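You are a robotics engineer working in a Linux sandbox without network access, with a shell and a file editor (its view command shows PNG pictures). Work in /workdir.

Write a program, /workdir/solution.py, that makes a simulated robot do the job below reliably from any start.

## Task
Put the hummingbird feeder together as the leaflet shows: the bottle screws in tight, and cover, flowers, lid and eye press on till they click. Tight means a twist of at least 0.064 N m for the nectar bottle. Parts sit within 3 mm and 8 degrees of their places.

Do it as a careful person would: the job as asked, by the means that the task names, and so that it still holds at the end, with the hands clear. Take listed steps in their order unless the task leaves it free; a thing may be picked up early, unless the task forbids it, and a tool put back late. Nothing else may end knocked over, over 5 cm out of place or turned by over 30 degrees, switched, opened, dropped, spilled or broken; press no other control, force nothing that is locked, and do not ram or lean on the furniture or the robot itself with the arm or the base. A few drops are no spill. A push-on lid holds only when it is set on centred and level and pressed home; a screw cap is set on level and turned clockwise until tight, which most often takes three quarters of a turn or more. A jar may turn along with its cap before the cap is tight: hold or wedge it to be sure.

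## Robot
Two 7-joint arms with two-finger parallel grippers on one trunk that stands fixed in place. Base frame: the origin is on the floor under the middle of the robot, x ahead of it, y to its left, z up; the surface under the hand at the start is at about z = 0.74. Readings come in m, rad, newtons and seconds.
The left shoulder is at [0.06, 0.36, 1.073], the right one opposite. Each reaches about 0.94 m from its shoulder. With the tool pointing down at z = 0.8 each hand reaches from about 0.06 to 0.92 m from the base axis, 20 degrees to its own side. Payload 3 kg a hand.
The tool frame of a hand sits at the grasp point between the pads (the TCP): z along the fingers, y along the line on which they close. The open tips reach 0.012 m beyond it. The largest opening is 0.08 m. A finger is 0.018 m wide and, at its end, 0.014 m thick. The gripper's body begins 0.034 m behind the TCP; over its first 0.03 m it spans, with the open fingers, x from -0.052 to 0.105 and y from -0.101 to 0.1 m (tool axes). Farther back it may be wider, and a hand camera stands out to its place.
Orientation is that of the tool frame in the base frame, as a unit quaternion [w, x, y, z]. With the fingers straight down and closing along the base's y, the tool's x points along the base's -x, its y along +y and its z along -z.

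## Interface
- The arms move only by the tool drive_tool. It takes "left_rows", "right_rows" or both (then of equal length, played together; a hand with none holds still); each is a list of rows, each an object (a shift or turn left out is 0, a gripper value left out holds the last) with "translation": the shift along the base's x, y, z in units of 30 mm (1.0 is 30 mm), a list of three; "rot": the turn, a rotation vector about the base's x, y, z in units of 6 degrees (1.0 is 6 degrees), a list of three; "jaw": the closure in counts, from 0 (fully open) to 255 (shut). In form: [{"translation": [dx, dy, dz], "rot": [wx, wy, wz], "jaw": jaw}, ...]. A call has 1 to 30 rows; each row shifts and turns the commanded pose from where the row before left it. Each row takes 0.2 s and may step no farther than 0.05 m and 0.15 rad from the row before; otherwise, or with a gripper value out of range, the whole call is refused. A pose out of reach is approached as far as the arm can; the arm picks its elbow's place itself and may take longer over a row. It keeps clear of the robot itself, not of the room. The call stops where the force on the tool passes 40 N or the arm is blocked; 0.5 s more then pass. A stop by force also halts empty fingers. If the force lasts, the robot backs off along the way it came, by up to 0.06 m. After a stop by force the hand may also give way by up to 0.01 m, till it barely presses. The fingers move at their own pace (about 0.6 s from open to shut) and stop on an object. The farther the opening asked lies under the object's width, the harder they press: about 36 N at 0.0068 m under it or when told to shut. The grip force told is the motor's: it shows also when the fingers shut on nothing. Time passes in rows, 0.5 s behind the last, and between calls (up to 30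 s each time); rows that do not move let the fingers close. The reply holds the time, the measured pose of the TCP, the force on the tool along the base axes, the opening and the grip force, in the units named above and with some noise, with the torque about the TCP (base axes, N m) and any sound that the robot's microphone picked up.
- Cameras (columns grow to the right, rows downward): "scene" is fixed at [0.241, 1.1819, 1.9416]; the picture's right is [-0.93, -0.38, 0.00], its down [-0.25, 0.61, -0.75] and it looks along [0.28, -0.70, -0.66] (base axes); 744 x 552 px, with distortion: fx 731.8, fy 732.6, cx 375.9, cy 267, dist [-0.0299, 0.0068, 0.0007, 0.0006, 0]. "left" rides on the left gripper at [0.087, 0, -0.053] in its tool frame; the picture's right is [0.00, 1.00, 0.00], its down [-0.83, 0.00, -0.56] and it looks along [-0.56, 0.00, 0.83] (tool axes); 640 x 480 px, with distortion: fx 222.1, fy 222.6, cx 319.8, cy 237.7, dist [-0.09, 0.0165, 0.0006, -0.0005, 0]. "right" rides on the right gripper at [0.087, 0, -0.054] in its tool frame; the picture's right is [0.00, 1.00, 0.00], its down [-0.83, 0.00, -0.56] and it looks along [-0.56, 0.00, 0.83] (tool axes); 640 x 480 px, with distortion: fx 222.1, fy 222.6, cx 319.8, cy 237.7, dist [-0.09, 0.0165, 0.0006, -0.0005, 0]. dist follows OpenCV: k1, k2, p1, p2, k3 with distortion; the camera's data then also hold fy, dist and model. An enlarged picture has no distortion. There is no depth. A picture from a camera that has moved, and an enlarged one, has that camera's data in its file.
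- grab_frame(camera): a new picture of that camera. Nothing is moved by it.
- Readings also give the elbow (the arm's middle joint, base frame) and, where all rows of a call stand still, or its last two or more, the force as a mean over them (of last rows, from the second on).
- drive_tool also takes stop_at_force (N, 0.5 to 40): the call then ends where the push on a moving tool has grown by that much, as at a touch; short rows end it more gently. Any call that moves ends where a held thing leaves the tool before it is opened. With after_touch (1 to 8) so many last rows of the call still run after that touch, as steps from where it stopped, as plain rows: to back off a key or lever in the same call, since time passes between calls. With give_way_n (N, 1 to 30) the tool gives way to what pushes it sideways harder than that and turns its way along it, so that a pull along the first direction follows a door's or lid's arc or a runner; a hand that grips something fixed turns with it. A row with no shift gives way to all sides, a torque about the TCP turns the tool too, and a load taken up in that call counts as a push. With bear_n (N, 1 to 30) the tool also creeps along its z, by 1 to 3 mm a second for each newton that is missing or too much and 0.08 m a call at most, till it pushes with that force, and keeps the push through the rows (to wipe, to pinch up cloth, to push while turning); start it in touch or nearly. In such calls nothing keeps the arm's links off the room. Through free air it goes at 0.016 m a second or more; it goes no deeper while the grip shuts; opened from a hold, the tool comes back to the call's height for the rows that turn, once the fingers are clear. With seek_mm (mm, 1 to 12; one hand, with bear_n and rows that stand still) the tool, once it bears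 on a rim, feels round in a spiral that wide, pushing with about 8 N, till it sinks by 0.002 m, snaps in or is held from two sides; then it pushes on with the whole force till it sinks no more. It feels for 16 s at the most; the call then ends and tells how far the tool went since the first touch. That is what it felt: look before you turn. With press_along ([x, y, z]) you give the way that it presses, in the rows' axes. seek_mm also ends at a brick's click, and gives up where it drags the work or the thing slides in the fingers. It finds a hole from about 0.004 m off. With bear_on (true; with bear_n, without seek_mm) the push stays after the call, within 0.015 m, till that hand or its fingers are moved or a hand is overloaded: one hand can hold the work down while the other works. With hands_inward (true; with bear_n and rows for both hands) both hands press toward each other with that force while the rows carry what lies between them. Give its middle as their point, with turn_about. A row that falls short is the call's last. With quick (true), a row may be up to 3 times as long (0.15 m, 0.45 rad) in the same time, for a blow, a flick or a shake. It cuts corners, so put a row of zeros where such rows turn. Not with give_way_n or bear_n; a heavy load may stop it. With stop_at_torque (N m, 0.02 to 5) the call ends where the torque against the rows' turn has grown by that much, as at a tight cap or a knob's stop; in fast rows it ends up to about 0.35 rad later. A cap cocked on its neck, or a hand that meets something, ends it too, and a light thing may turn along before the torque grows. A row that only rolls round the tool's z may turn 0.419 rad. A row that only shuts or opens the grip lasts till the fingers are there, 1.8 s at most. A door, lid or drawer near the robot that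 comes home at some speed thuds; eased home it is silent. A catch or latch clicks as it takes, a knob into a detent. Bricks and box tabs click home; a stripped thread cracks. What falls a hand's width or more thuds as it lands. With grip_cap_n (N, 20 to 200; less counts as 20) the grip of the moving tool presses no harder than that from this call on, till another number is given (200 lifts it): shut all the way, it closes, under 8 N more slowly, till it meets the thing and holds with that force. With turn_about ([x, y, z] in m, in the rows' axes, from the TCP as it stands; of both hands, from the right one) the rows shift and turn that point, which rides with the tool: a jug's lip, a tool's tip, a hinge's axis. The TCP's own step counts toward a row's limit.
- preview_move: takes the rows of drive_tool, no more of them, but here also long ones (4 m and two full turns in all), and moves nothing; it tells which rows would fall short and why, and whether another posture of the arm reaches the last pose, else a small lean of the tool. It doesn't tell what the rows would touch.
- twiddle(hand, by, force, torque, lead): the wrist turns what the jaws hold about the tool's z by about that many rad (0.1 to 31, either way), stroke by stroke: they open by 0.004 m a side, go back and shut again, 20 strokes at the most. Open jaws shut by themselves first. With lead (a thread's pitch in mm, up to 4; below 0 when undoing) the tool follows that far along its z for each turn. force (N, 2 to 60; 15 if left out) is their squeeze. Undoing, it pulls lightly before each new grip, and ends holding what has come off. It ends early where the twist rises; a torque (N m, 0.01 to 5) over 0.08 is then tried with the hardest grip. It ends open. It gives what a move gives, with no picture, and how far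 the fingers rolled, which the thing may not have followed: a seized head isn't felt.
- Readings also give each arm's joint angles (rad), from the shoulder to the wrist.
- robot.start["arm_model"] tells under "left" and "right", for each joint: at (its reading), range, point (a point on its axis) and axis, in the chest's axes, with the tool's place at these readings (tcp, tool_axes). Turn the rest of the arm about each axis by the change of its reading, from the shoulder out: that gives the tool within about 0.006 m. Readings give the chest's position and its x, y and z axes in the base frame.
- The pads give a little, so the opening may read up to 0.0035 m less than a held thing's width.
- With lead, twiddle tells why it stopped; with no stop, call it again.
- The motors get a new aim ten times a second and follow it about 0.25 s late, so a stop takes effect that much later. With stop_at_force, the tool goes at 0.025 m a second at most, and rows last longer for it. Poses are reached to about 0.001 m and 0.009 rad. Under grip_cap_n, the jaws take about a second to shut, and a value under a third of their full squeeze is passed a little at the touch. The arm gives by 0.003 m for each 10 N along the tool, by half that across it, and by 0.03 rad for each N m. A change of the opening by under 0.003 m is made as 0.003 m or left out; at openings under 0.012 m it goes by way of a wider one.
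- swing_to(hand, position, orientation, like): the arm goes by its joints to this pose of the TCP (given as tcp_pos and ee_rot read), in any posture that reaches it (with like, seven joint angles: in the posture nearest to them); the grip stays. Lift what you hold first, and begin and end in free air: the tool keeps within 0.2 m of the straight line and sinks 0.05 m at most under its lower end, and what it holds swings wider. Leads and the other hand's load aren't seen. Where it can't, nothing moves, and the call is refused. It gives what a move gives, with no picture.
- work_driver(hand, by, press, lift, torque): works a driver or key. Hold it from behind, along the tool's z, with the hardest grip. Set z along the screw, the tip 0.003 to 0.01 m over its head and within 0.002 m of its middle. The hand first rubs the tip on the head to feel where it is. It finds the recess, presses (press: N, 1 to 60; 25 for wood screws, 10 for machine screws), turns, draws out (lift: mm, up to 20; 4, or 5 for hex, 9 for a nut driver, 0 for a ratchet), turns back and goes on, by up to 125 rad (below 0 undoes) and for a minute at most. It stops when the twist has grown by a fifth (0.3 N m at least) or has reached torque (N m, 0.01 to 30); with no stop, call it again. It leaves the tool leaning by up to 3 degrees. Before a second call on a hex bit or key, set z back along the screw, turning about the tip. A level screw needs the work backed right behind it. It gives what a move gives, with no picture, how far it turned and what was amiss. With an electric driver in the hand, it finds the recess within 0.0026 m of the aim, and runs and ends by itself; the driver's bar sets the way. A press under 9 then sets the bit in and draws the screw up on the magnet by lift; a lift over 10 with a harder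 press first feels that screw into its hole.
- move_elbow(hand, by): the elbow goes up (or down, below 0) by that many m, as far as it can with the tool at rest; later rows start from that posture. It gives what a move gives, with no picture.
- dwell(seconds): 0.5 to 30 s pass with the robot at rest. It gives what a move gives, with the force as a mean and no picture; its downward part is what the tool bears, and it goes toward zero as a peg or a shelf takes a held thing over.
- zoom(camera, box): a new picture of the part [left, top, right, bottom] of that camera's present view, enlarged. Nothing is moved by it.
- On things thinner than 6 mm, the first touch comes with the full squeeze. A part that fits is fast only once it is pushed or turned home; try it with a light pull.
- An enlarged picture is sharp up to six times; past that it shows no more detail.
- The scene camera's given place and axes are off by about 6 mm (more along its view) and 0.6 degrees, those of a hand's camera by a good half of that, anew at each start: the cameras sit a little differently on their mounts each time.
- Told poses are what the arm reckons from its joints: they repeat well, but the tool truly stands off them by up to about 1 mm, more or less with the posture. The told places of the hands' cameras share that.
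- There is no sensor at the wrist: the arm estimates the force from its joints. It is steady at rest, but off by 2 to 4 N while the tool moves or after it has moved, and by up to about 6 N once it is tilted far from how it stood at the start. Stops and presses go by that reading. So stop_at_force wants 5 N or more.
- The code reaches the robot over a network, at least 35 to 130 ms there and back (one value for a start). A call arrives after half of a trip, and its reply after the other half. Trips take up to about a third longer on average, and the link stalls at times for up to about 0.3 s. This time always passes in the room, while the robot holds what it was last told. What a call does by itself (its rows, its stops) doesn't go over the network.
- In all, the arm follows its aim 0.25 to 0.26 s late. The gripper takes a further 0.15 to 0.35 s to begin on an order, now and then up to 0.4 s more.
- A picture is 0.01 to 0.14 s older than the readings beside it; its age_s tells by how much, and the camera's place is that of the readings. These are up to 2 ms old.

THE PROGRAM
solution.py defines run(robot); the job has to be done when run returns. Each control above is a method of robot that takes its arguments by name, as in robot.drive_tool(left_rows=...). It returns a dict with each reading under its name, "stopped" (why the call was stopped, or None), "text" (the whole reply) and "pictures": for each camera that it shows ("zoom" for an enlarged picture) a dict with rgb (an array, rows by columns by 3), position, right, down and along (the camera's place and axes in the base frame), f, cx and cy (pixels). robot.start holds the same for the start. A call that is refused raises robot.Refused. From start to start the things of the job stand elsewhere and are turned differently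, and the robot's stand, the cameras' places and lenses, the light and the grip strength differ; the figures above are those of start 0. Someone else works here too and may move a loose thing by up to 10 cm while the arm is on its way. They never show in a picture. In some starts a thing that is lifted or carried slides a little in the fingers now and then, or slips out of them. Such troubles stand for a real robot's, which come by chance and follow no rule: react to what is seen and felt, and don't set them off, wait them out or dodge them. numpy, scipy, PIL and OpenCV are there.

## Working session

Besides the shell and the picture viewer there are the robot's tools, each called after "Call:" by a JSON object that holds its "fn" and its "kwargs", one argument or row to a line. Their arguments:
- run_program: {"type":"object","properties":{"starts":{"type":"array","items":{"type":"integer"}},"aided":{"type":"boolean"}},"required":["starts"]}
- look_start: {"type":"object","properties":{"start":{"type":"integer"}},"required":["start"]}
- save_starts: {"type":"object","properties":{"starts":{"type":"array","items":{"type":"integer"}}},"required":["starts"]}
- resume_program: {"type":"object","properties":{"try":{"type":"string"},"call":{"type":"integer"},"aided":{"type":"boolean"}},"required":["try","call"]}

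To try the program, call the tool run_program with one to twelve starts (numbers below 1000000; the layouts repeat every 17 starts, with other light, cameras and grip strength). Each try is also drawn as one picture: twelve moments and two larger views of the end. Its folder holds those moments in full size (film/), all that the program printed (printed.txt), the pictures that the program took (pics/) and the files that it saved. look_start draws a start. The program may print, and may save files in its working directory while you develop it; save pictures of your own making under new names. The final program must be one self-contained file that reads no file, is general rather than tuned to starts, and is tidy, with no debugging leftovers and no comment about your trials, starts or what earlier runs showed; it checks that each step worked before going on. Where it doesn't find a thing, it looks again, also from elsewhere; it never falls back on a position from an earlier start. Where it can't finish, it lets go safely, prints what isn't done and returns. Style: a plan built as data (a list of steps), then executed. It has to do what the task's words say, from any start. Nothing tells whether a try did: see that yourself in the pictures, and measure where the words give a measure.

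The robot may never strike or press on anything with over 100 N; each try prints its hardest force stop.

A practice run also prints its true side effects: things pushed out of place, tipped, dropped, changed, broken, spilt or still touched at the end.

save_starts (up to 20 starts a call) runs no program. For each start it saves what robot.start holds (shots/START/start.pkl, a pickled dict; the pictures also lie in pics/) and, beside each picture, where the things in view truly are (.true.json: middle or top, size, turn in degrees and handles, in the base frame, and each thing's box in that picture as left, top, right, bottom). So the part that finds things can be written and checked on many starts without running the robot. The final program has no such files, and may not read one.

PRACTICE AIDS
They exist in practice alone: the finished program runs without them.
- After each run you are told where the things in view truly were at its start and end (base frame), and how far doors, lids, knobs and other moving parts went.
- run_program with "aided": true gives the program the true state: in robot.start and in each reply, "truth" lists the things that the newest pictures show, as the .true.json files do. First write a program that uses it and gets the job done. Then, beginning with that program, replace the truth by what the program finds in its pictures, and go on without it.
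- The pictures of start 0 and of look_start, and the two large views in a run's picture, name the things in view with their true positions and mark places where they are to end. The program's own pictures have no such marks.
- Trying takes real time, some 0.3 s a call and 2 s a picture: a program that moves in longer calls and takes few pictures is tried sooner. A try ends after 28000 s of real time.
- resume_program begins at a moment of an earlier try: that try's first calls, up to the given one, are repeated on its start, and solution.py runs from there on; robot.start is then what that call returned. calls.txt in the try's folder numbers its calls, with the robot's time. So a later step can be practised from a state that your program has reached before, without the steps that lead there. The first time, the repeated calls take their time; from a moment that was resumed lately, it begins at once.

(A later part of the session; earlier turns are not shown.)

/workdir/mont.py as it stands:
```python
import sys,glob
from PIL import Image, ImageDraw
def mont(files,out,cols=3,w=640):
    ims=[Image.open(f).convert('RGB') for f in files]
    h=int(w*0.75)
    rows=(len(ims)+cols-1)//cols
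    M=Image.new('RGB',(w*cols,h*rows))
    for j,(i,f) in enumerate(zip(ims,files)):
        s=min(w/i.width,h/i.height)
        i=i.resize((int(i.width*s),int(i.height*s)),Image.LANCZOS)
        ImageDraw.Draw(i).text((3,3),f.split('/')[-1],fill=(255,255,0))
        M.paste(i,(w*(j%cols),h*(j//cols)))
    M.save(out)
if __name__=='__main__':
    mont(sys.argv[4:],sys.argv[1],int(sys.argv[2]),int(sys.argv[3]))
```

Call:
{"fn": "run_program", "kwargs": {
  "starts": [53,54,57,60,62,63],
  "aided": true
}}

```text
start 53: the program ran to its end; ended at 976 s after 603 calls; force stops 0; side effects: feeder bottle on the floor; picture: runs/030_start53/film.png
truly, at the start (base frame, m): feeder basin middle [0.74, -0.01, 0.754], turned -90.0 degrees; float valve middle [0.618, 0.049, 0.751], turned -102.0 degrees; feeder cover middle [0.83, 0.191, 0.757], turned -83.0 degrees; feeder flower middle [0.704, 0.158, 0.752], turned 93.0 degrees; feeder flower middle [0.552, -0.259, 0.752], turned -56.0 degrees; feeder flower middle [0.569, -0.356, 0.752], turned -100.0 degrees; feeder flower middle [0.898, -0.065, 0.752], turned -48.0 degrees; feeder flower middle [0.916, -0.207, 0.752], turned -75.0 degrees; nectar bottle middle [0.553, -0.164, 0.766], turned -101.0 degrees; bottle lid middle [0.674, 0.354, 0.751], turned 24.0 degrees; hanging eye middle [0.583, -0.019, 0.747], turned 47.0 degrees; parts board middle [0.67, -0.255, 0.751], turned -90.0 degrees; parts board middle [0.82, -0.225, 0.751], turned -90.0 degrees
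truly, at the end (base frame, m): feeder basin middle [0.588, 0.168, 0.754], turned -75.0 degrees; float valve middle [0.588, 0.168, 0.755], turned -65.0 degrees; feeder cover middle [0.588, 0.168, 0.777], turned 69.0 degrees; feeder flower middle [0.552, 0.145, 0.775], turned 159.0 degrees; feeder flower middle [0.631, 0.165, 0.775], turned 160.0 degrees; feeder flower middle [0.555, 0.195, 0.775], turned -57.0 degrees; feeder flower middle [0.599, 0.126, 0.775], turned 15.0 degrees; feeder flower middle [0.603, 0.208, 0.775], turned 15.0 degrees; nectar bottle middle [-1.389, 2.346, 0.025], turned 125.0 degrees; bottle lid middle [0.674, 0.354, 0.751], turned 24.0 degrees; hanging eye middle [0.589, -0.003, 0.747], turned 26.0 degrees; parts board middle [0.67, -0.255, 0.751], turned -90.0 degrees; parts board middle [0.82, -0.225, 0.751], turned -90.0 degrees
[129] setback: the cover slipped out of the fingers
[264] setback: the flower slipped out of the fingers
[704] setback: the bottle slipped out of the fingers
[830] setback: no arm reaches the bottle
[894] setback: no arm reaches the bottle
[959] setback: no arm reaches the bottle
[959] NOT done: screw the bottle in tight
[959] NOT done: press the lid onto the bottle
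[959] NOT done: press the eye into the lid
MB 865 real 1375 cpu 356 sim 975.9

start 54: the program ran to its end; ended at 1188 s after 798 calls; force stops 5, the hardest at 53 N; side effects: none; picture: runs/030_start54/film.png
truly, at the start (base frame, m): feeder basin middle [0.772, 0.007, 0.754], turned -66.0 degrees; float valve middle [0.646, 0.228, 0.751], turned -15.0 degrees; feeder cover middle [0.799, 0.26, 0.757], turned 134.0 degrees; feeder flower middle [0.592, -0.3, 0.752], turned -144.0 degrees; feeder flower middle [0.56, -0.1, 0.752], turned 129.0 degrees; feeder flower middle [0.757, -0.416, 0.752], turned 38.0 degrees; feeder flower middle [0.559, -0.018, 0.752], turned 155.0 degrees; feeder flower middle [0.635, -0.163, 0.752], turned 179.0 degrees; nectar bottle middle [0.909, -0.24, 0.766], turned 65.0 degrees; bottle lid middle [0.579, 0.106, 0.751], turned -142.0 degrees; hanging eye middle [0.596, -0.226, 0.747], turned 98.0 degrees; parts board middle [0.693, -0.279, 0.751], turned -93.0 degrees; parts board middle [0.82, -0.225, 0.751], turned -90.0 degrees
truly, at the end (base frame, m): feeder basin middle [0.69, -0.036, 0.754], turned -137.0 degrees; float valve middle [0.69, -0.036, 0.755], turned -74.0 degrees; feeder cover middle [0.69, -0.036, 0.777], turned 79.0 degrees; feeder flower middle [0.652, -0.015, 0.775], turned 170.0 degrees; feeder flower middle [0.733, -0.03, 0.775], turned 98.0 degrees; feeder flower middle [0.659, -0.065, 0.775], turned 25.0 degrees; feeder flower middle [0.698, 0.006, 0.775], turned 70.0 degrees; feeder flower middle [0.709, -0.075, 0.775], turned -119.0 degrees; nectar bottle middle [0.69, -0.036, 0.836], turned 87.0 degrees; bottle lid middle [0.69, -0.036, 0.898], turned -36.0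 degrees; hanging eye middle [0.69, -0.036, 0.925], turned 152.0 degrees; parts board middle [0.693, -0.28, 0.751], turned -93.0 degrees; parts board middle [0.82, -0.225, 0.751], turned -90.0 degrees
[129] setback: the cover slipped out of the fingers
[249] setback: the flower slipped out of the fingers
[425] setback: the flower does not go in
[702] setback: the bottle slipped out of the fingers
[927] setback: the lid slipped out of the fingers
[1079] setback: the hanging eye slipped out of the fingers
MB 422 real 1672 cpu 364 sim 1188.0

start 57: the program ran to its end; ended at 898 s after 619 calls; force stops 0; side effects: none; picture: runs/030_start57/film.png
truly, at the start (base frame, m): feeder basin middle [0.825, 0.103, 0.754], turned 94.0 degrees; float valve middle [0.549, 0.096, 0.751], turned -175.0 degrees; feeder cover middle [0.844, 0.309, 0.757], turned -178.0 degrees; feeder flower middle [0.631, 0.035, 0.752], turned -147.0 degrees; feeder flower middle [0.68, -0.005, 0.752], turned -5.0 degrees; feeder flower middle [0.578, -0.13, 0.752], turned 106.0 degrees; feeder flower middle [0.591, 0.098, 0.752], turned 170.0 degrees; feeder flower middle [0.646, -0.291, 0.752], turned -21.0 degrees; nectar bottle middle [0.817, -0.27, 0.766], turned -5.0 degrees; bottle lid middle [0.716, 0.359, 0.751], turned 120.0 degrees; hanging eye middle [0.6, -0.025, 0.747], turned 131.0 degrees; parts board middle [0.67, -0.155, 0.751], turned -90.0 degrees; parts board middle [0.82, -0.125, 0.751], turned -90.0 degrees
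truly, at the end (base frame, m): feeder basin middle [0.593, 0.222, 0.754], turned -40.0 degrees; float valve middle [0.594, 0.223, 0.755], turned -149.0 degrees; feeder cover middle [0.593, 0.222, 0.777], turned 176.0 degrees; feeder flower middle [0.626, 0.195, 0.775], turned -166.0 degrees; feeder flower middle [0.629, 0.245, 0.775], turned 51.0 degrees; feeder flower middle [0.582, 0.264, 0.775], turned 123.0 degrees; feeder flower middle [0.577, 0.183, 0.775], turned 50.0 degrees; feeder flower middle [0.55, 0.225, 0.775], turned 50.0 degrees; nectar bottle middle [0.593, 0.222, 0.837], turned -164.0 degrees; bottle lid middle [0.716, 0.359, 0.751], turned 120.0 degrees; hanging eye middle [0.6, -0.025, 0.747], turned 131.0 degrees
[131] setback: the cover slipped out of the fingers
[264] setback: the flower slipped out of the fingers
[588] setback: the bottle slipped out of the fingers
[734] setback: the feeder is not where it was
[825] setback: the feeder is not where it was
[890] setback: the feeder is not where it was
[890] NOT done: screw the bottle in tight
[890] NOT done: press the lid onto the bottle
[890] NOT done: press the eye into the lid
MB 372 real 1200 cpu 204 sim 898.4

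start 60: the program ran to its end; ended at 1164 s after 728 calls; force stops 0; side effects: feeder bottle on the floor; picture: runs/030_start60/film.png
truly, at the start (base frame, m): feeder basin middle [0.833, 0.069, 0.754], turned 163.0 degrees; float valve middle [0.667, 0.04, 0.751], turned 99.0 degrees; feeder cover middle [0.846, 0.3, 0.757], turned 144.0 degrees; feeder flower middle [0.553, -0.103, 0.752], turned -27.0 degrees; feeder flower middle [0.638, 0.229, 0.752], turned -114.0 degrees; feeder flower middle [0.569, 0.116, 0.752], turned 148.0 degrees; feeder flower middle [0.755, -0.254, 0.752], turned 44.0 degrees; feeder flower middle [0.652, 0.115, 0.752], turned -106.0 degrees; nectar bottle middle [0.563, -0.003, 0.766], turned 12.0 degrees; bottle lid middle [0.666, 0.296, 0.751], turned -96.0 degrees; hanging eye middle [0.572, -0.231, 0.747], turned 42.0 degrees; parts board middle [0.67, -0.155, 0.751], turned -90.0 degrees; parts board middle [0.82, -0.125, 0.751], turned -90.0 degrees
truly, at the end (base frame, m): feeder basin middle [0.724, 0.427, 0.754], turned 83.0 degrees; float valve middle [0.724, 0.427, 0.755], turned 57.0 degrees; feeder cover middle [0.724, 0.427, 0.777], turned 155.0 degrees; feeder flower middle [0.685, 0.446, 0.775], turned 30.0 degrees; feeder flower middle [0.695, 0.396, 0.775], turned -42.0 degrees; feeder flower middle [0.729, 0.47, 0.775], turned 173.0 degrees; feeder flower middle [0.745, 0.39, 0.775], turned 173.0 degrees; feeder flower middle [0.766, 0.436, 0.775], turned -42.0 degrees; nectar bottle middle [0.591, 0.148, 0.026], turned -92.0 degrees; bottle lid middle [0.666, 0.296, 0.751], turned -96.0 degrees; hanging eye middle [0.572, -0.231, 0.747], turned 42.0 degrees
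[130] setback: the cover slipped out of the fingers
[262] setback: the flower slipped out of the fingers
[482] setback: the flower is not where it was
[771] setback: the bottle slipped out of the fingers
[835] setback: the bottle slipped out of the fingers
[992] setback: the fingers did not get the bottle
[1155] setback: the fingers did not get the bottle
[1155] NOT done: screw the bottle in tight
[1155] NOT done: press the lid onto the bottle
[1155] NOT done: press the eye into the lid
MB 830 real 1667 cpu 461 sim 1164.0

start 62: the program ran to its end; ended at 954 s after 594 calls; force stops 0; side effects: none; picture: runs/030_start62/film.png
truly, at the start (base frame, m): feeder basin middle [0.772, 0.008, 0.754], turned 24.0 degrees; float valve middle [0.575, -0.156, 0.751], turned 57.0 degrees; feeder cover middle [0.79, 0.222, 0.757], turned 13.0 degrees; feeder flower middle [0.55, -0.246, 0.752], turned 153.0 degrees; feeder flower middle [0.571, 0.047, 0.752], turned -51.0 degrees; feeder flower middle [0.762, -0.282, 0.752], turned -152.0 degrees; feeder flower middle [0.669, -0.422, 0.752], turned 52.0 degrees; feeder flower middle [0.877, -0.331, 0.752], turned -94.0 degrees; nectar bottle middle [0.911, -0.215, 0.766], turned -96.0 degrees; bottle lid middle [0.586, 0.198, 0.751], turned -125.0 degrees; hanging eye middle [0.812, -0.362, 0.747], turned 106.0 degrees; parts board middle [0.677, -0.244, 0.751], turned -101.0 degrees; parts board middle [0.82, -0.225, 0.751], turned -90.0 degrees
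truly, at the end (base frame, m): feeder basin middle [0.668, -0.03, 0.754], turned -6.0 degrees; float valve middle [0.668, -0.03, 0.755], turned 83.0 degrees; feeder cover middle [0.668, -0.03, 0.777], turned -6.0 degrees; feeder flower middle [0.686, 0.01, 0.775], turned 135.0 degrees; feeder flower middle [0.609, 0.016, 0.756], turned -8.0 degrees; feeder flower middle [0.677, -0.072, 0.775], turned -60.0 degrees; feeder flower middle [0.631, -0.051, 0.775], turned 83.0 degrees; feeder flower middle [0.636, -0.001, 0.775], turned 12.0 degrees; nectar bottle middle [0.837, -0.136, 0.772], turned 158.0 degrees; bottle lid middle [0.586, 0.198, 0.751], turned -125.0 degrees; hanging eye middle [0.812, -0.362, 0.747], turned 106.0 degrees; parts board middle [0.677, -0.244, 0.751], turned -101.0 degrees
[125] setback: the cover slipped out of the fingers
[267] setback: the flower slipped out of the fingers
[474] setback: the flower is not where it was
[689] setback: the bottle slipped out of the fingers
[790] setback: the flower is not where it was
[868] setback: the flower is not where it was
[946] setback: the flower is not where it was
[946] NOT done: press flower 5 into the cover
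[946] NOT done: screw the bottle in tight
[946] NOT done: press the lid onto the bottle
[946] NOT done: press the eye into the lid
MB 597 real 1596 cpu 558 sim 953.9

start 63: the program ran to its end; ended at 1526 s after 886 calls; force stops 0; side effects: none; picture: runs/030_start63/film.png
truly, at the start (base frame, m): feeder basin middle [0.838, 0.201, 0.754], turned 58.0 degrees; float valve middle [0.828, 0.405, 0.751], turned 21.0 degrees; feeder cover middle [0.632, 0.239, 0.757], turned 173.0 degrees; feeder flower middle [0.605, -0.041, 0.752], turned 27.0 degrees; feeder flower middle [0.685, 0.096, 0.752], turned -146.0 degrees; feeder flower middle [0.714, -0.194, 0.752], turned -167.0 degrees; feeder flower middle [0.614, 0.046, 0.752], turned -163.0 degrees; feeder flower middle [0.651, -0.18, 0.752], turned 146.0 degrees; nectar bottle middle [0.908, -0.184, 0.766], turned -13.0 degrees; bottle lid middle [0.692, 0.449, 0.751], turned -73.0 degrees; hanging eye middle [0.802, 0.057, 0.747], turned -163.0 degrees; parts board middle [0.72, -0.055, 0.751], turned -90.0 degrees; parts board middle [0.87, -0.025, 0.751], turned -90.0 degrees
truly, at the end (base frame, m): feeder basin middle [0.76, 0.323, 0.754], turned -156.0 degrees; float valve middle [0.759, 0.323, 0.755], turned 72.0 degrees; feeder cover middle [0.76, 0.323, 0.777], turned 60.0 degrees; feeder flower middle [0.764, 0.28, 0.775], turned 77.0 degrees; feeder flower middle [0.781, 0.36, 0.775], turned 74.0 degrees; feeder flower middle [0.731, 0.355, 0.775], turned -138.0 degrees; feeder flower middle [0.72, 0.306, 0.775], turned 150.0 degrees; feeder flower middle [0.802, 0.314, 0.775], turned 150.0 degrees; nectar bottle middle [0.785, -0.004, 0.786], turned 69.0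 degrees; bottle lid middle [0.692, 0.449, 0.751], turned -73.0 degrees; hanging eye middle [0.802, 0.057, 0.747], turned -163.0 degrees
[73] setback: the basin is not where it was
[205] setback: the cover slipped out of the fingers
[330] setback: the flower slipped out of the fingers
[763] setback: the bottle slipped out of the fingers
[1027] setback: the fingers did not get the bottle
[1277] setback: the fingers did not get the bottle
[1517] setback: the fingers did not get the bottle
[1517] NOT done: screw the bottle in tight
[1517] NOT done: press the lid onto the bottle
[1517] NOT done: press the eye into the lid
MB 956 real 2173 cpu 816 sim 1525.9
```

```bash
cd /workdir; cat lg; ./lg 030_start53 680 980 170; echo; ./lg 030_start60 740 1170 170
```

```text
#!/bin/bash
# lg run t0 t1
awk -v a=$2 -v b=$3 '{t=substr($0,2,6)+0; if (t>=a && t<=b) print}' /workdir/runs/$1*/log.txt | cut -c1-${4:-190}
[ 687.6] take bottle at (0.550 -0.163 0.766) tilt 90 right score 8.9 tilts (45 -45) w=0.052000000000000005 goal (0.588 0.168 0.785) 0
[ 693.3]    #69 locate bottle n=1 sup=0.62 d=(0.6 -0.2 0.1) at=(0.5505 -0.1636 0.7662) tilt=89.9 yaw=12
[ 693.3]    #70 locate bottle n=68 sup=0.62 d=(-67.9 -57.0 0.2) at=(0.5505 -0.1636 0.7662) tilt=90.0 yaw=48
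[ 698.5]    feel short=0.5 (-0.3 0.2 -0.3) F (0.5 -1.0 0.9)
[ 700.2]    hold (68.2 0.0 75.7) gap 0.0509
[ 703.0]    ! drive_tool right  heard thud p (0.5683 -0.0320 0.8782) F (0.8 -1.5 -0.1) gap 0.0629
[ 703.0]    DEV DROP bottle (0.568 -0.032 0.878)
[ 704.0] ## setback: the bottle slipped out of the fingers
[ 707.2] survey
[ 751.4]    missing 1 ['bottle']
[ 829.8]   found [('basin', '(0.589 0.168)', 0, 0.77), ('bottle', '(1.014 -0.154)', 90, 0.44)]
[ 829.8]   truth [('(-1.236 2.148 0.026)', 90), ('(-1.336 2.277 0.026)', 90), ('(-1.389 2.346 0.025)', 90)]
[ 829.8] ## setback: no arm reaches the bottle
[ 829.8] survey
[ 893.7]   found [('basin', '(0.588 0.168)', 0, 0.77), ('bottle', '(0.994 -0.118)', 143, 0.51)]
[ 893.7]   truth [('(-1.389 2.346 0.025)', 90)]
[ 893.7] ## setback: no arm reaches the bottle
[ 893.7] survey
[ 958.7]   found [('basin', '(0.588 0.168)', 0, 0.77), ('bottle', '(1.007 -0.191)', 87, 0.55)]
[ 958.7]   truth [('(-1.389 2.346 0.025)', 90)]
[ 958.7] ## setback: no arm reaches the bottle
[ 958.7] ## NOT done: screw the bottle in tight
[ 958.7] ## NOT done: press the lid onto the bottle
[ 958.7] ## NOT done: press the eye into the lid

[ 747.0]    feel short=0.7 (0.5 -0.5 0.2) F (0.6 -0.1 0.9)
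[ 748.6]    ! drive_tool left  heard snap p (0.7453 0.3889 0.7993) F (-0.2 -0.7 5.9) gap 0.0
[ 749.5]    push 5N/1@0.1 6N/1@99.3 -2N/2@99.9 clicked True
[ 750.3]    #73 locate cover n=13 sup=0.82 d=(0.4 -0.2 0.0) at=(0.7241 0.4266 0.7766) tilt=0.2 yaw=11
[ 750.3]    #74 locate flower n=9 sup=0.89 d=(-0.1 0.3 0.0) at=(0.7447 0.3893 0.7751) tilt=0.5 yaw=-60
[ 750.3] ## done: press flower 5 into the cover
[ 750.3] take bottle at (0.562 -0.003 0.766) tilt 90 left score 8.3 tilts (29 -63) w=0.052000000000000005 goal (0.724 0.427 0.784) 0
[ 761.5]    #75 locate bottle n=1 sup=0.66 d=(-0.5 -0.3 -0.4) at=(0.5619 -0.0032 0.7656) tilt=90.4 yaw=14
[ 761.5]    #76 locate bottle n=68 sup=0.65 d=(-1.8 12.2 -0.2) at=(0.5619 -0.0032 0.7656) tilt=90.1 yaw=20
[ 765.9]    feel short=0.4 (-0.3 0.3 0.0) F (-0.9 -0.1 0.6)
[ 767.6]    hold (97.7 0.0 51.9) gap 0.0504
[ 769.5]    DEV DROP bottle (0.549 0.066 0.850)
[ 770.6] ## setback: the bottle slipped out of the fingers
[ 774.0] survey
[ 813.2]   found [('basin', '(0.725 0.427)', 0, 0.73), ('bottle', '(0.517 0.142)', 91, 0.65)]
[ 813.2]   truth [('(0.517 0.143 0.765)', 91)]
[ 813.2] take bottle at (0.517 0.142 0.766) tilt 91 left score 7.2 tilts (26 -72) w=0.052000000000000005 goal (0.725 0.427 0.784) 0
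[ 824.8]    #77 locate bottle n=1 sup=0.62 d=(-0.3 1.1 -0.4) at=(0.5164 0.1427 0.7653) tilt=91.5 yaw=28
[ 824.8]    #78 locate bottle n=68 sup=0.62 d=(-1.9 14.6 1.1) at=(0.5164 0.1427 0.7652) tilt=91.8 yaw=24
[ 830.1]    settle left (-1.0 -0.5 0.0) 0.30
[ 832.0]    feel short=0.5 (0.4 0.3 -0.1) F (-0.5 0.0 1.3)
[ 833.8]    hold (104.1 0.0 38.3) gap 0.0512
[ 835.1]    ! drive_tool left the held thing left the tool; the commanded p heard thud p (0.4840 0.1488 0.8382) F (0.6 -1.2 -0.8) gap 0.0307
[ 835.1] ## setback: the bottle slipped out of the fingers
[ 836.5]    ! drive_tool left  heard thud p (0.4839 0.1489 0.8382) F (0.6 -0.5 -0.7) gap 0.039
[ 838.6] survey
[ 876.0]    missing 1 ['bottle']
[ 945.1]   found [('basin', '(0.725 0.426)', 0, 0.73), ('bottle', '(0.726 0.427)', 1, 0.43)]
[ 945.1]   truth [('(0.591 0.148 0.026)', 90)]
[ 978.2]    #79 locate cover n=13 sup=0.82 d=(-0.8 0.5 0.5) at=(0.7247 0.4269 0.7771) tilt=0.2 yaw=11
[ 986.5]    settle left (0.3 1.1 -0.7) 0.26
[ 988.3]    feel short=1.0 (0.5 -0.7 0.5) F (0.8 0.4 -0.5)
[ 990.8]    settle left (-0.9 -0.1 -0.5) 0.40
[ 992.2] ## setback: the fingers did not get the bottle
[ 995.6] survey
[1038.9]    missing 1 ['bottle']
[1107.5]   found [('basin', '(0.725 0.427)', 0, 0.73), ('bottle', '(0.726 0.427)', 1, 0.42)]
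[1107.5]   truth [('(0.591 0.148 0.026)', 90)]
[1140.6]    #80 locate cover n=13 sup=0.82 d=(-0.8 -0.0 1.0) at=(0.7246 0.4266 0.7775) tilt=0.2 yaw=11
[1151.2]    feel short=0.6 (0.1 0.6 0.0) F (0.5 -2.3 -0.6)
[1155.1] ## setback: the fingers did not get the bottle
[1155.1] ## NOT done: screw the bottle in tight
[1155.1] ## NOT done: press the lid onto the bottle
[1155.1] ## NOT done: press the eye into the lid
```

```bash
cd /workdir; for f in runs/0{2,3}*/log.txt; do awk -v f=${f:5:11} '/\] take /{k=$0; sub(/.*take /,"",k); sub(/ score.*/,"",k)} /   hold /{t=substr($0,2,6)+0} /held thing left/{s=$0; sub(/.*heard/,"",s); printf "%s %s dt=%.1f %s\n", f,k,substr($0,2,6)-t,s}' $f; done | cut -c1-170; for r in 023 024 025 028 029 030; do echo -n "$r picks: "; cat runs/${r}_*/log.txt | grep -c "   hold ("; done
```

```text
023_start48 float valve at (0.771 0.190 0.752) tilt 0 left dt=2.3  None p (0.7142 0.0468 0.8233) F (-0.9 -0.6 1.3) gap 0.0
024_start42 bottle at (0.533 -0.116 0.766) tilt 90 right dt=1.4  None p (0.5679 -0.0454 0.8642) F (-0.4 0.7 -1.7) gap 0.027
024_start48 float valve at (0.689 0.202 0.752) tilt 0 left dt=2.0  None p (0.6878 0.0795 0.8237) F (-0.1 0.7 1.0) gap 0.0
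025_start44 basin at (0.739 0.058 0.754) tilt 0 right dt=1.2  None p (0.6729 0.0315 0.8236) F (1.3 0.3 -3.3) gap 0.0
025_start48 float valve at (0.771 0.190 0.752) tilt 0 left dt=2.0  None p (0.7114 0.0809 0.8254) F (1.0 0.7 1.4) gap 0.0
028_start48 hanging eye at (0.570 0.150 0.747) tilt 100 left dt=1.6  None p (0.5773 0.1257 0.8176) F (1.0 1.1 0.5) gap 0.0
028_start59 flower at (0.671 -0.434 0.752) tilt 0 right dt=3.3  None p (0.6553 -0.1291 0.8268) F (-1.6 1.5 -1.3) gap 0.0
028_start59 flower at (0.558 0.122 0.752) tilt 90 right dt=2.1  None p (0.5607 0.1180 0.8186) F (-0.6 2.3 -1.7) gap 0.0
028_start64 lid at (0.739 0.486 0.751) tilt 0 left dt=1.6  None p (0.7374 0.4525 0.8271) F (-1.6 1.0 1.0) gap 0.0
030_start57 bottle at (0.817 -0.269 0.766) tilt 90 right dt=1.4  None p (0.7517 -0.2268 0.8432) F (-0.9 0.5 0.5) gap 0.0074
030_start60 bottle at (0.517 0.142 0.766) tilt 91 left dt=1.3  thud p (0.4840 0.1488 0.8382) F (0.6 -1.2 -0.8) gap 0.0307
023 picks: 36
024 picks: 56
025 picks: 61
028 picks: 67
029 picks: 30
030 picks: 87
```

```bash
cd /workdir; ./lg 030_start57 570 900 170; echo; ./lg 030_start62 560 950 170
```

```text
[ 578.8]    #63 locate bottle n=1 sup=0.71 d=(0.1 -0.4 0.0) at=(0.8169 -0.2694 0.7663) tilt=89.8 yaw=-156
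[ 578.8]    #64 locate bottle n=68 sup=0.70 d=(-0.1 -5.8 0.1) at=(0.8169 -0.2694 0.7663) tilt=89.8 yaw=172
[ 583.0]    feel short=1.4 (-0.1 -0.7 -1.2) F (-2.9 -0.1 1.1)
[ 585.6]    hold (96.5 -0.0 52.7) gap 0.0511
[ 587.0]    ! drive_tool right the held thing left the tool; the commanded p heard None p (0.7517 -0.2268 0.8432) F (-0.9 0.5 0.5) gap 0.0074
[ 587.0]    DEV DROP bottle (0.752 -0.227 0.843)
[ 588.1] ## setback: the bottle slipped out of the fingers
[ 591.2] survey
[ 638.7]   found [('basin', '(0.594 0.224)', 0, 0.77), ('bottle', '(0.803 -0.297)', 90, 0.82)]
[ 638.7]   truth [('(0.803 -0.298 0.766)', 90)]
[ 647.8] take bottle at (0.803 -0.297 0.766) tilt 90 right score 8.3 tilts (-27 63) w=0.052000000000000005 goal (0.594 0.224 0.785) 0
[ 652.3]    #65 locate bottle n=1 sup=0.66 d=(-0.4 -0.3 0.2) at=(0.8025 -0.2971 0.7662) tilt=90.1 yaw=-59
[ 652.3]    #66 locate bottle n=68 sup=0.67 d=(-0.8 -6.9 0.3) at=(0.8025 -0.2971 0.7662) tilt=90.1 yaw=-20
[ 656.8]    feel short=0.7 (-0.5 0.3 -0.5) F (-1.4 1.4 0.1)
[ 658.6]    hold (-76.4 0.0 44.0) gap 0.0507
[ 666.4]    joints r (1.24 0.92 -0.36 1.37 -1.13 0.85 -1.09) elbow (0.18 -0.09 1.20) tcp (0.59 0.22 0.90) z (0.9 -0.2 -0.5)
[ 666.4]    #67 held sup=0.72 d=(0.0 0.1 -0.2) rot=(0.2 -0.7 -0.1)
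[ 666.4]    #68 locate cover n=13 sup=0.68 d=(-1.0 -1.4 1.3) at=(0.5933 0.2223 0.7778) tilt=0.2 yaw=-39
[ 672.6]    feel short=0.8 (0.5 -0.5 0.3) F (-2.5 0.2 1.9)
[ 686.5]    #69 locate cover n=13 sup=0.73 d=(0.7 -0.1 0.0) at=(0.5940 0.2222 0.7766) tilt=0.1 yaw=-39
[ 695.4]    feel short=0.4 (-0.4 -0.1 0.2) F (1.0 -1.0 0.0)
[ 699.2]    #70 locate cover n=13 sup=0.69 d=(-0.3 -0.7 -0.3) at=(0.5937 0.2215 0.7762) tilt=0.1 yaw=-39
[ 702.8]    #71 locate cover n=13 sup=0.73 d=(0.7 0.3 -0.3) at=(0.5944 0.2217 0.7763) tilt=0.2 yaw=-39
[ 706.5]    #72 locate cover n=13 sup=0.70 d=(0.5 0.5 -0.4) at=(0.5950 0.2222 0.7761) tilt=0.0 yaw=-39
[ 710.2]    #73 locate cover n=13 sup=0.71 d=(0.7 -0.0 -0.4) at=(0.5957 0.2222 0.7762) tilt=0.1 yaw=-39
[ 713.8]    #74 locate cover n=13 sup=0.71 d=(0.4 -0.5 -0.3) at=(0.5961 0.2217 0.7762) tilt=0.2 yaw=-39
[ 727.0]    #75 locate cover n=13 sup=0.70 d=(-1.4 0.4 -0.3) at=(0.5948 0.2220 0.7762) tilt=0.1 yaw=-40
[ 730.8]    #76 locate cover n=13 sup=0.36 d=(0.2 0.3 -0.3) at=(0.5950 0.2223 0.7762) tilt=0.2 yaw=-40
[ 734.1] ## setback: the feeder is not where it was
[ 738.5] survey
[ 783.3]   found [('basin', '(0.594 0.224)', 0, 0.77), ('bottle', '(0.594 0.224)', 0, 0.68)]
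[ 783.3]   truth [('(0.594 0.222 0.839)', 0)]
[ 791.3]    #77 locate cover n=13 sup=0.71 d=(-0.4 -1.1 0.1) at=(0.5934 0.2232 0.7767) tilt=0.1 yaw=-40
[ 799.8]    settle left (-0.1 -0.7 -0.9) 0.40
[ 801.7]    feel short=0.6 (-0.2 0.5 0.3) F (1.4 -1.1 -0.7)
[ 804.1]    settle left (0.5 -0.6 0.6) 0.47
[ 807.9]    #78 locate cover n=13 sup=0.71 d=(0.1 -0.7 -0.3) at=(0.5934 0.2225 0.7763) tilt=0.1 yaw=-39
[ 811.5]    #79 locate cover n=13 sup=0.73 d=(0.8 0.5 -0.2) at=(0.5943 0.2229 0.7763) tilt=0.2 yaw=-40
[ 815.2]    #80 locate cover n=13 sup=0.70 d=(0.7 0.1 -0.4) at=(0.5950 0.2230 0.7762) tilt=0.0 yaw=-39
[ 818.8]    #81 locate cover n=13 sup=0.71 d=(0.6 0.1 -0.3) at=(0.5956 0.2231 0.7762) tilt=0.1 yaw=-39
[ 822.4]    #82 locate cover n=13 sup=0.35 d=(0.4 -0.4 -0.2) at=(0.5961 0.2227 0.7764) tilt=0.1 yaw=-40
[ 824.7] ## setback: the feeder is not where it was
[ 828.3] survey
[ 867.2]   found [('basin', '(0.595 0.224)', 0, 0.77), ('bottle', '(0.594 0.224)', 0, 0.69)]
[ 867.2]   truth [('(0.594 0.222 0.837)', 0)]
[ 873.0]    #83 locate cover n=13 sup=0.73 d=(-1.4 -1.0 -0.2) at=(0.5932 0.2234 0.7764) tilt=0.0 yaw=-39
[ 883.3]    feel short=0.3 (0.0 0.3 -0.1) F (1.0 -0.6 -0.8)
[ 887.1]    #84 locate cover n=13 sup=0.35 d=(-0.0 -0.2 -0.2) at=(0.5932 0.2232 0.7764) tilt=0.1 yaw=-40
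[ 890.2] ## setback: the feeder is not where it was
[ 890.2] ## NOT done: screw the bottle in tight
[ 890.2] ## NOT done: press the lid onto the bottle
[ 890.2] ## NOT done: press the eye into the lid

[ 562.5]    #47 locate flower n=1 sup=0.78 d=(0.1 -1.2 0.1) at=(0.7621 -0.2831 0.7521) tilt=179.1 yaw=-133
[ 562.5]    #48 locate flower n=58 sup=0.78 d=(12.1 -1.1 13.2) at=(0.7621 -0.2831 0.7521) tilt=179.7 yaw=-133
[ 568.5]    settle left (0.8 -0.3 0.4) 0.15
[ 570.3]    feel short=0.5 (-0.0 0.3 -0.3) F (0.6 -0.5 2.4)
[ 571.5]    hold (-4.2 0.0 4.8) gap 0.0067
[ 578.6]    ! drive_tool right the force on the tool changed by as much as w heard None p (0.5508 0.1086 0.7653) F (2.6 -1.5 1.2) gap 0.0067
[ 580.1]    ! drive_tool right the force on the tool changed by as much as w heard None p (0.5506 0.1090 0.7652) F (1.2 -0.8 1.1) gap 0.0067
[ 580.1]    feel short=3.8 (-0.5 0.1 3.8) F (1.2 -0.8 1.1)
[ 584.7]    #49 locate flower n=1 sup=0.59 d=(-2.8 2.5 -2.3) at=(0.5569 0.1024 0.7532) tilt=96.2 yaw=-113
[ 584.7]    #50 locate flower n=58 sup=0.70 d=(1.2 10.5 2.9) at=(0.5572 0.1021 0.7534) tilt=91.9 yaw=47
[ 593.4] take flower at (0.557 0.102 0.753) tilt 92 left score 9.1 tilts (29 -10) w=0.023 goal (0.570 0.100 0.743) 53
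[ 597.8]    #51 locate flower n=1 sup=0.73 d=(-0.5 1.1 0.9) at=(0.5567 0.1032 0.7533) tilt=91.5 yaw=-129
[ 597.8]    #52 locate flower n=58 sup=0.73 d=(3.0 9.6 2.7) at=(0.5567 0.1032 0.7533) tilt=91.2 yaw=46
[ 604.0]    feel short=0.9 (-0.4 0.1 -0.8) F (0.1 -0.6 1.3)
[ 606.1]    hold (15.2 0.0 16.0) gap 0.0227
[ 613.8]    feel short=1.1 (0.4 1.0 0.2) F (-0.6 0.9 2.3)
[ 618.3]    #53 locate flower n=1 sup=0.74 d=(-0.3 -1.0 0.5) at=(0.5601 0.1004 0.7501) tilt=54.1 yaw=25
[ 618.3]    #54 locate flower n=58 sup=0.72 d=(21.2 -1.1 -7.8) at=(0.5599 0.1005 0.7499) tilt=55.0 yaw=-119
[ 625.1] take flower at (0.560 0.100 0.750) tilt 54 right score 7.8 tilts (27 -27) w=0.023 goal (0.680 -0.069 0.763) 0
[ 630.8]    #55 locate flower n=1 sup=0.66 d=(-0.5 -0.4 0.6) at=(0.5598 0.1001 0.7505) tilt=52.9 yaw=23
[ 630.8]    #56 locate flower n=58 sup=0.67 d=(21.1 -0.9 -8.2) at=(0.5600 0.1000 0.7504) tilt=49.8 yaw=-120
[ 635.9]    feel short=0.7 (-0.1 -0.1 0.7) F (-2.0 -0.7 1.9)
[ 636.9]    hold (13.3 0.0 24.6) gap 0.0227
[ 641.5]    #57 held sup=0.67 d=(-0.2 -0.1 5.2) rot=(0.7 -0.4 2.1)
[ 641.5]    #58 locate cover n=13 sup=0.67 d=(0.1 -0.4 0.7) at=(0.6681 -0.0286 0.7772) tilt=0.2 yaw=67
[ 644.3]    #59 held sup=0.65 d=(0.0 0.0 -0.0) rot=(-0.1 0.0 -0.3)
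[ 644.3]    #60 locate cover n=13 sup=0.67 d=(0.2 -0.3 0.7) at=(0.6681 -0.0290 0.7773) tilt=0.2 yaw=66
[ 650.4]    feel short=0.9 (0.4 -0.7 0.5) F (0.8 0.9 5.0)
[ 657.7]    #61 locate cover n=13 sup=0.68 d=(0.5 -0.4 0.5) at=(0.6685 -0.0294 0.7770) tilt=0.2 yaw=66
[ 663.2]    settle left (0.8 -0.3 -0.2) 0.41
[ 664.8]    feel short=1.4 (-0.3 0.8 1.1) F (1.5 0.6 5.8)
[ 665.6]    ! drive_tool right  heard snap p (0.6777 -0.0707 0.7993) F (2.3 0.4 10.1) gap 0.0
[ 666.5]    push 10N/2@99.3 4N/3@99.6 clicked True
[ 667.2]    #62 locate cover n=13 sup=0.71 d=(-0.3 -0.8 0.5) at=(0.6681 -0.0302 0.7771) tilt=0.1 yaw=66
[ 667.2]    #63 locate flower n=9 sup=0.88 d=(-0.6 -0.7 -0.7) at=(0.6767 -0.0728 0.7749) tilt=0.0 yaw=-78
[ 667.2] ## done: press flower 4 into the cover
[ 667.2] take bottle at (0.910 -0.214 0.766) tilt 90 right score 7.4 tilts (18 -0) w=0.0294 goal (0.655 0.072 0.766) 90
[ 676.0]    #64 locate bottle n=1 sup=0.67 d=(0.4 -0.7 0.4) at=(0.9107 -0.2150 0.7666) tilt=90.1 yaw=-46
[ 676.0]    #65 locate bottle n=68 sup=0.67 d=(-63.0 -58.2 0.7) at=(0.9108 -0.2150 0.7666) tilt=90.1 yaw=-84
[ 684.1]    feel short=0.7 (0.2 0.7 0.2) F (3.0 0.0 2.1)
[ 685.3]    hold (3.8 0.0 4.9) gap 0.0286
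[ 687.6]    DEV DROP bottle (0.804 -0.132 0.831)
[ 688.7] ## setback: the bottle slipped out of the fingers
[ 691.6] survey
[ 734.4]   found [('basin', '(0.668 -0.029)', 0, 0.83), ('flower', '(0.682 0.011)', 0, 0.87), ('flower', '(0.634 -0.002)', 0, 0.91), ('flower', '(0.632 -0.053)', 0, 0.82)
[ 734.4]   truth [('(0.686 0.010 0.775)', 0), ('(0.609 0.016 0.756)', 118), ('(0.677 -0.072 0.775)', 0), ('(0.631 -0.051 0.775)', 0), ('(0.636 -0.001 0.775)', 0)]
[ 734.4] take flower at (0.828 -0.095 0.801) tilt 53 right score 8.7 tilts (20 19) w=0.023 goal (0.560 0.110 0.743) 53
[ 768.8]    #66 locate flower n=1 sup=0.19 d=(6.6 -1.9 1.0) at=(0.8340 -0.0970 0.8025) tilt=51.8 yaw=90
[ 768.8]    #67 locate flower n=58 sup=0.49 d=(10.0 2.6 1.2) at=(0.8375 -0.0917 0.8039) tilt=88.9 yaw=91
[ 768.8]    hold None gap 0.0801
[ 768.8] take flower at (0.837 -0.092 0.804) tilt 89 right score 6.8 tilts (10 46) w=0.023 goal (0.553 0.107 0.743) 53
[ 771.5]    #68 locate flower n=1 sup=0.19 d=(2.9 -0.3 0.1) at=(0.8404 -0.0920 0.8041) tilt=88.2 yaw=92
[ 771.5]    #69 locate flower n=58 sup=0.58 d=(25.3 3.9 -8.9) at=(0.8411 -0.0869 0.8021) tilt=54.4 yaw=-133
[ 771.5]    hold None gap 0.0801
[ 771.5] take flower at (0.841 -0.087 0.802) tilt 54 right score 7.0 tilts (37 -18) w=0.023 goal (0.711 -0.030 0.763) 0
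[ 774.5]    #70 locate flower n=1 sup=0.22 d=(6.0 -1.7 0.0) at=(0.8471 -0.0893 0.8018) tilt=53.9 yaw=78
[ 774.5]    #71 locate flower n=58 sup=0.59 d=(-7.0 -2.7 1.8) at=(0.8341 -0.0896 0.8044) tilt=92.0 yaw=93
[ 774.5]    hold None gap 0.0801
[ 774.5] take flower at (0.834 -0.090 0.804) tilt 92 right score 6.2 tilts (7 46) w=0.023 goal (0.567 0.093 0.743) 53
[ 778.1]    #72 locate flower n=1 sup=0.21 d=(5.9 0.1 -0.6) at=(0.8400 -0.0892 0.8032) tilt=91.5 yaw=91
[ 778.1]    #73 locate flower n=58 sup=0.57 d=(28.3 2.1 -9.6) at=(0.8408 -0.0867 0.8011) tilt=53.6 yaw=-134
[ 778.1]    hold None gap 0.0801
[ 778.1] take flower at (0.841 -0.087 0.801) tilt 54 right score 7.0 tilts (36 -18) w=0.023 goal (0.711 -0.030 0.763) 0
[ 781.3]    #74 locate flower n=1 sup=0.24 d=(6.5 0.5 0.3) at=(0.8471 -0.0871 0.8021) tilt=54.2 yaw=80
[ 781.3]    #75 locate flower n=58 sup=0.60 d=(30.4 -9.2 0.2) at=(0.8471 -0.0961 0.8036) tilt=88.0 yaw=-91
[ 781.3]    hold None gap 0.0801
[ 781.3] take flower at (0.847 -0.096 0.804) tilt 88 right score 5.7 tilts (-44 45) w=0.023 goal (0.560 0.100 0.740) 0
[ 789.7]    #76 locate flower n=1 sup=0.09 d=(-0.8 5.5 -0.3) at=(0.8469 -0.0942 0.8032) tilt=88.0 yaw=108
[ 789.7]    #77 locate flower n=58 sup=0.32 d=(12.4 -2.6 13.0) at=(0.8475 -0.0988 0.8038) tilt=179.8 yaw=-153
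[ 789.7] ## setback: the flower is not where it was
[ 793.3] survey
[ 833.1]   found [('basin', '(0.668 -0.029)', 0, 0.83), ('flower', '(0.683 0.011)', 0, 0.87), ('flower', '(0.634 -0.002)', 0, 0.91), ('flower', '(0.632 -0.053)', 0, 0.82)
[ 833.1]   truth [('(0.686 0.010 0.775)', 0), ('(0.609 0.016 0.756)', 118), ('(0.677 -0.072 0.775)', 0), ('(0.631 -0.051 0.775)', 0), ('(0.636 -0.001 0.775)', 0)]
[ 833.1] take flower at (0.830 -0.157 0.802) tilt 90 right score 6.6 tilts (-36 54) w=0.023 goal (0.560 0.100 0.740) 0
[ 868.0]    #78 locate flower n=1 sup=0.12 d=(2.8 6.5 -0.3) at=(0.8330 -0.1517 0.8015) tilt=90.0 yaw=-86
[ 868.0]    #79 locate flower n=58 sup=0.39 d=(9.2 0.2 13.4) at=(0.8274 -0.1569 0.8032) tilt=179.8 yaw=162
[ 868.0] ## setback: the flower is not where it was
[ 871.6] survey
[ 911.5]   found [('basin', '(0.668 -0.030)', 0, 0.83), ('flower', '(0.683 0.011)', 0, 0.87), ('flower', '(0.634 -0.003)', 0, 0.91), ('flower', '(0.632 -0.053)', 0, 0.82)
[ 911.5]   truth [('(0.686 0.010 0.775)', 0), ('(0.609 0.016 0.756)', 118), ('(0.677 -0.072 0.775)', 0), ('(0.631 -0.051 0.775)', 0), ('(0.636 -0.001 0.775)', 0)]
[ 911.5] take flower at (0.823 -0.148 0.802) tilt 92 right score 5.9 tilts (-44 54) w=0.023 goal (0.560 0.095 0.740) 0
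[ 946.0]    #80 locate flower n=1 sup=0.13 d=(2.9 7.9 0.6) at=(0.8256 -0.1410 0.8029) tilt=91.7 yaw=-87
[ 946.0]    #81 locate flower n=58 sup=0.36 d=(7.0 7.7 -10.7) at=(0.8177 -0.1407 0.7987) tilt=0.2 yaw=57
[ 946.0] ## setback: the flower is not where it was
[ 946.0] ## NOT done: press flower 5 into the cover
[ 946.0] ## NOT done: screw the bottle in tight
[ 946.0] ## NOT done: press the lid onto the bottle
[ 946.0] ## NOT done: press the eye into the lid
```

```bash
cd /workdir; ./lg 030_start62 255 300 200 | head -8;  ./lg 030_start62 455 530 330 | grep -E "found|truth|##|missing|take"; ls runs/030_start62/v9*; python mont.py /tmp/a.png 3 460 runs/030_start57/o075.jpg runs/030_start57/o076.jpg runs/030_start57/o084.jpg runs/030_start62/o069.jpg runs/030_start62/o071.jpg runs/030_start62/o075.jpg
```

```text
[ 261.5]    feel short=0.9 (0.9 0.1 -0.2) F (3.2 1.2 3.2)
[ 263.5]    hold (0.5 -0.0 27.0) gap 0.0227
[ 265.5]    DEV DROP flower (0.662 0.018 0.839)
[ 266.6] ## setback: the flower slipped out of the fingers
[ 269.6] survey
[ 464.7] ## done: press flower 3 into the cover
[ 464.7] take flower at (0.885 -0.226 0.798) tilt 58 right score 1.4 tilts (26 72) w=0.023 goal (0.677 -0.071 0.763) 0
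[ 473.6] ## setback: the flower is not where it was
[ 517.4]   found [('basin', '(0.668 -0.028)', 0, 0.83), ('flower', '(0.683 0.012)', 0, 0.87), ('flower', '(0.634 -0.002)', 0, 0.91), ('flower', '(0.632 -0.052)', 0, 0.82), ('flower', '(0.762 -0.282)', 180, 0.8), ('flower', '(0.882 -0.188)', 53, 0.56)]
[ 517.4]   truth [('(0.686 0.011 0.775)', 0), ('(0.609 0.016 0.756)', 118), ('(0.762 -0.282 0.752)', 180), ('(0.631 -0.050 0.775)', 0), ('(0.636 0.000 0.775)', 0)]
[ 517.4] take flower at (0.882 -0.188 0.800) tilt 53 right score 4.3 tilts (17 63) w=0.023 goal (0.680 -0.069 0.768) 0
runs/030_start62/v901.pkl
runs/030_start62/v902.pkl
runs/030_start62/v903.pkl
runs/030_start62/v904.pkl
runs/030_start62/v905.pkl
runs/030_start62/v906.pkl
runs/030_start62/v907.pkl
```

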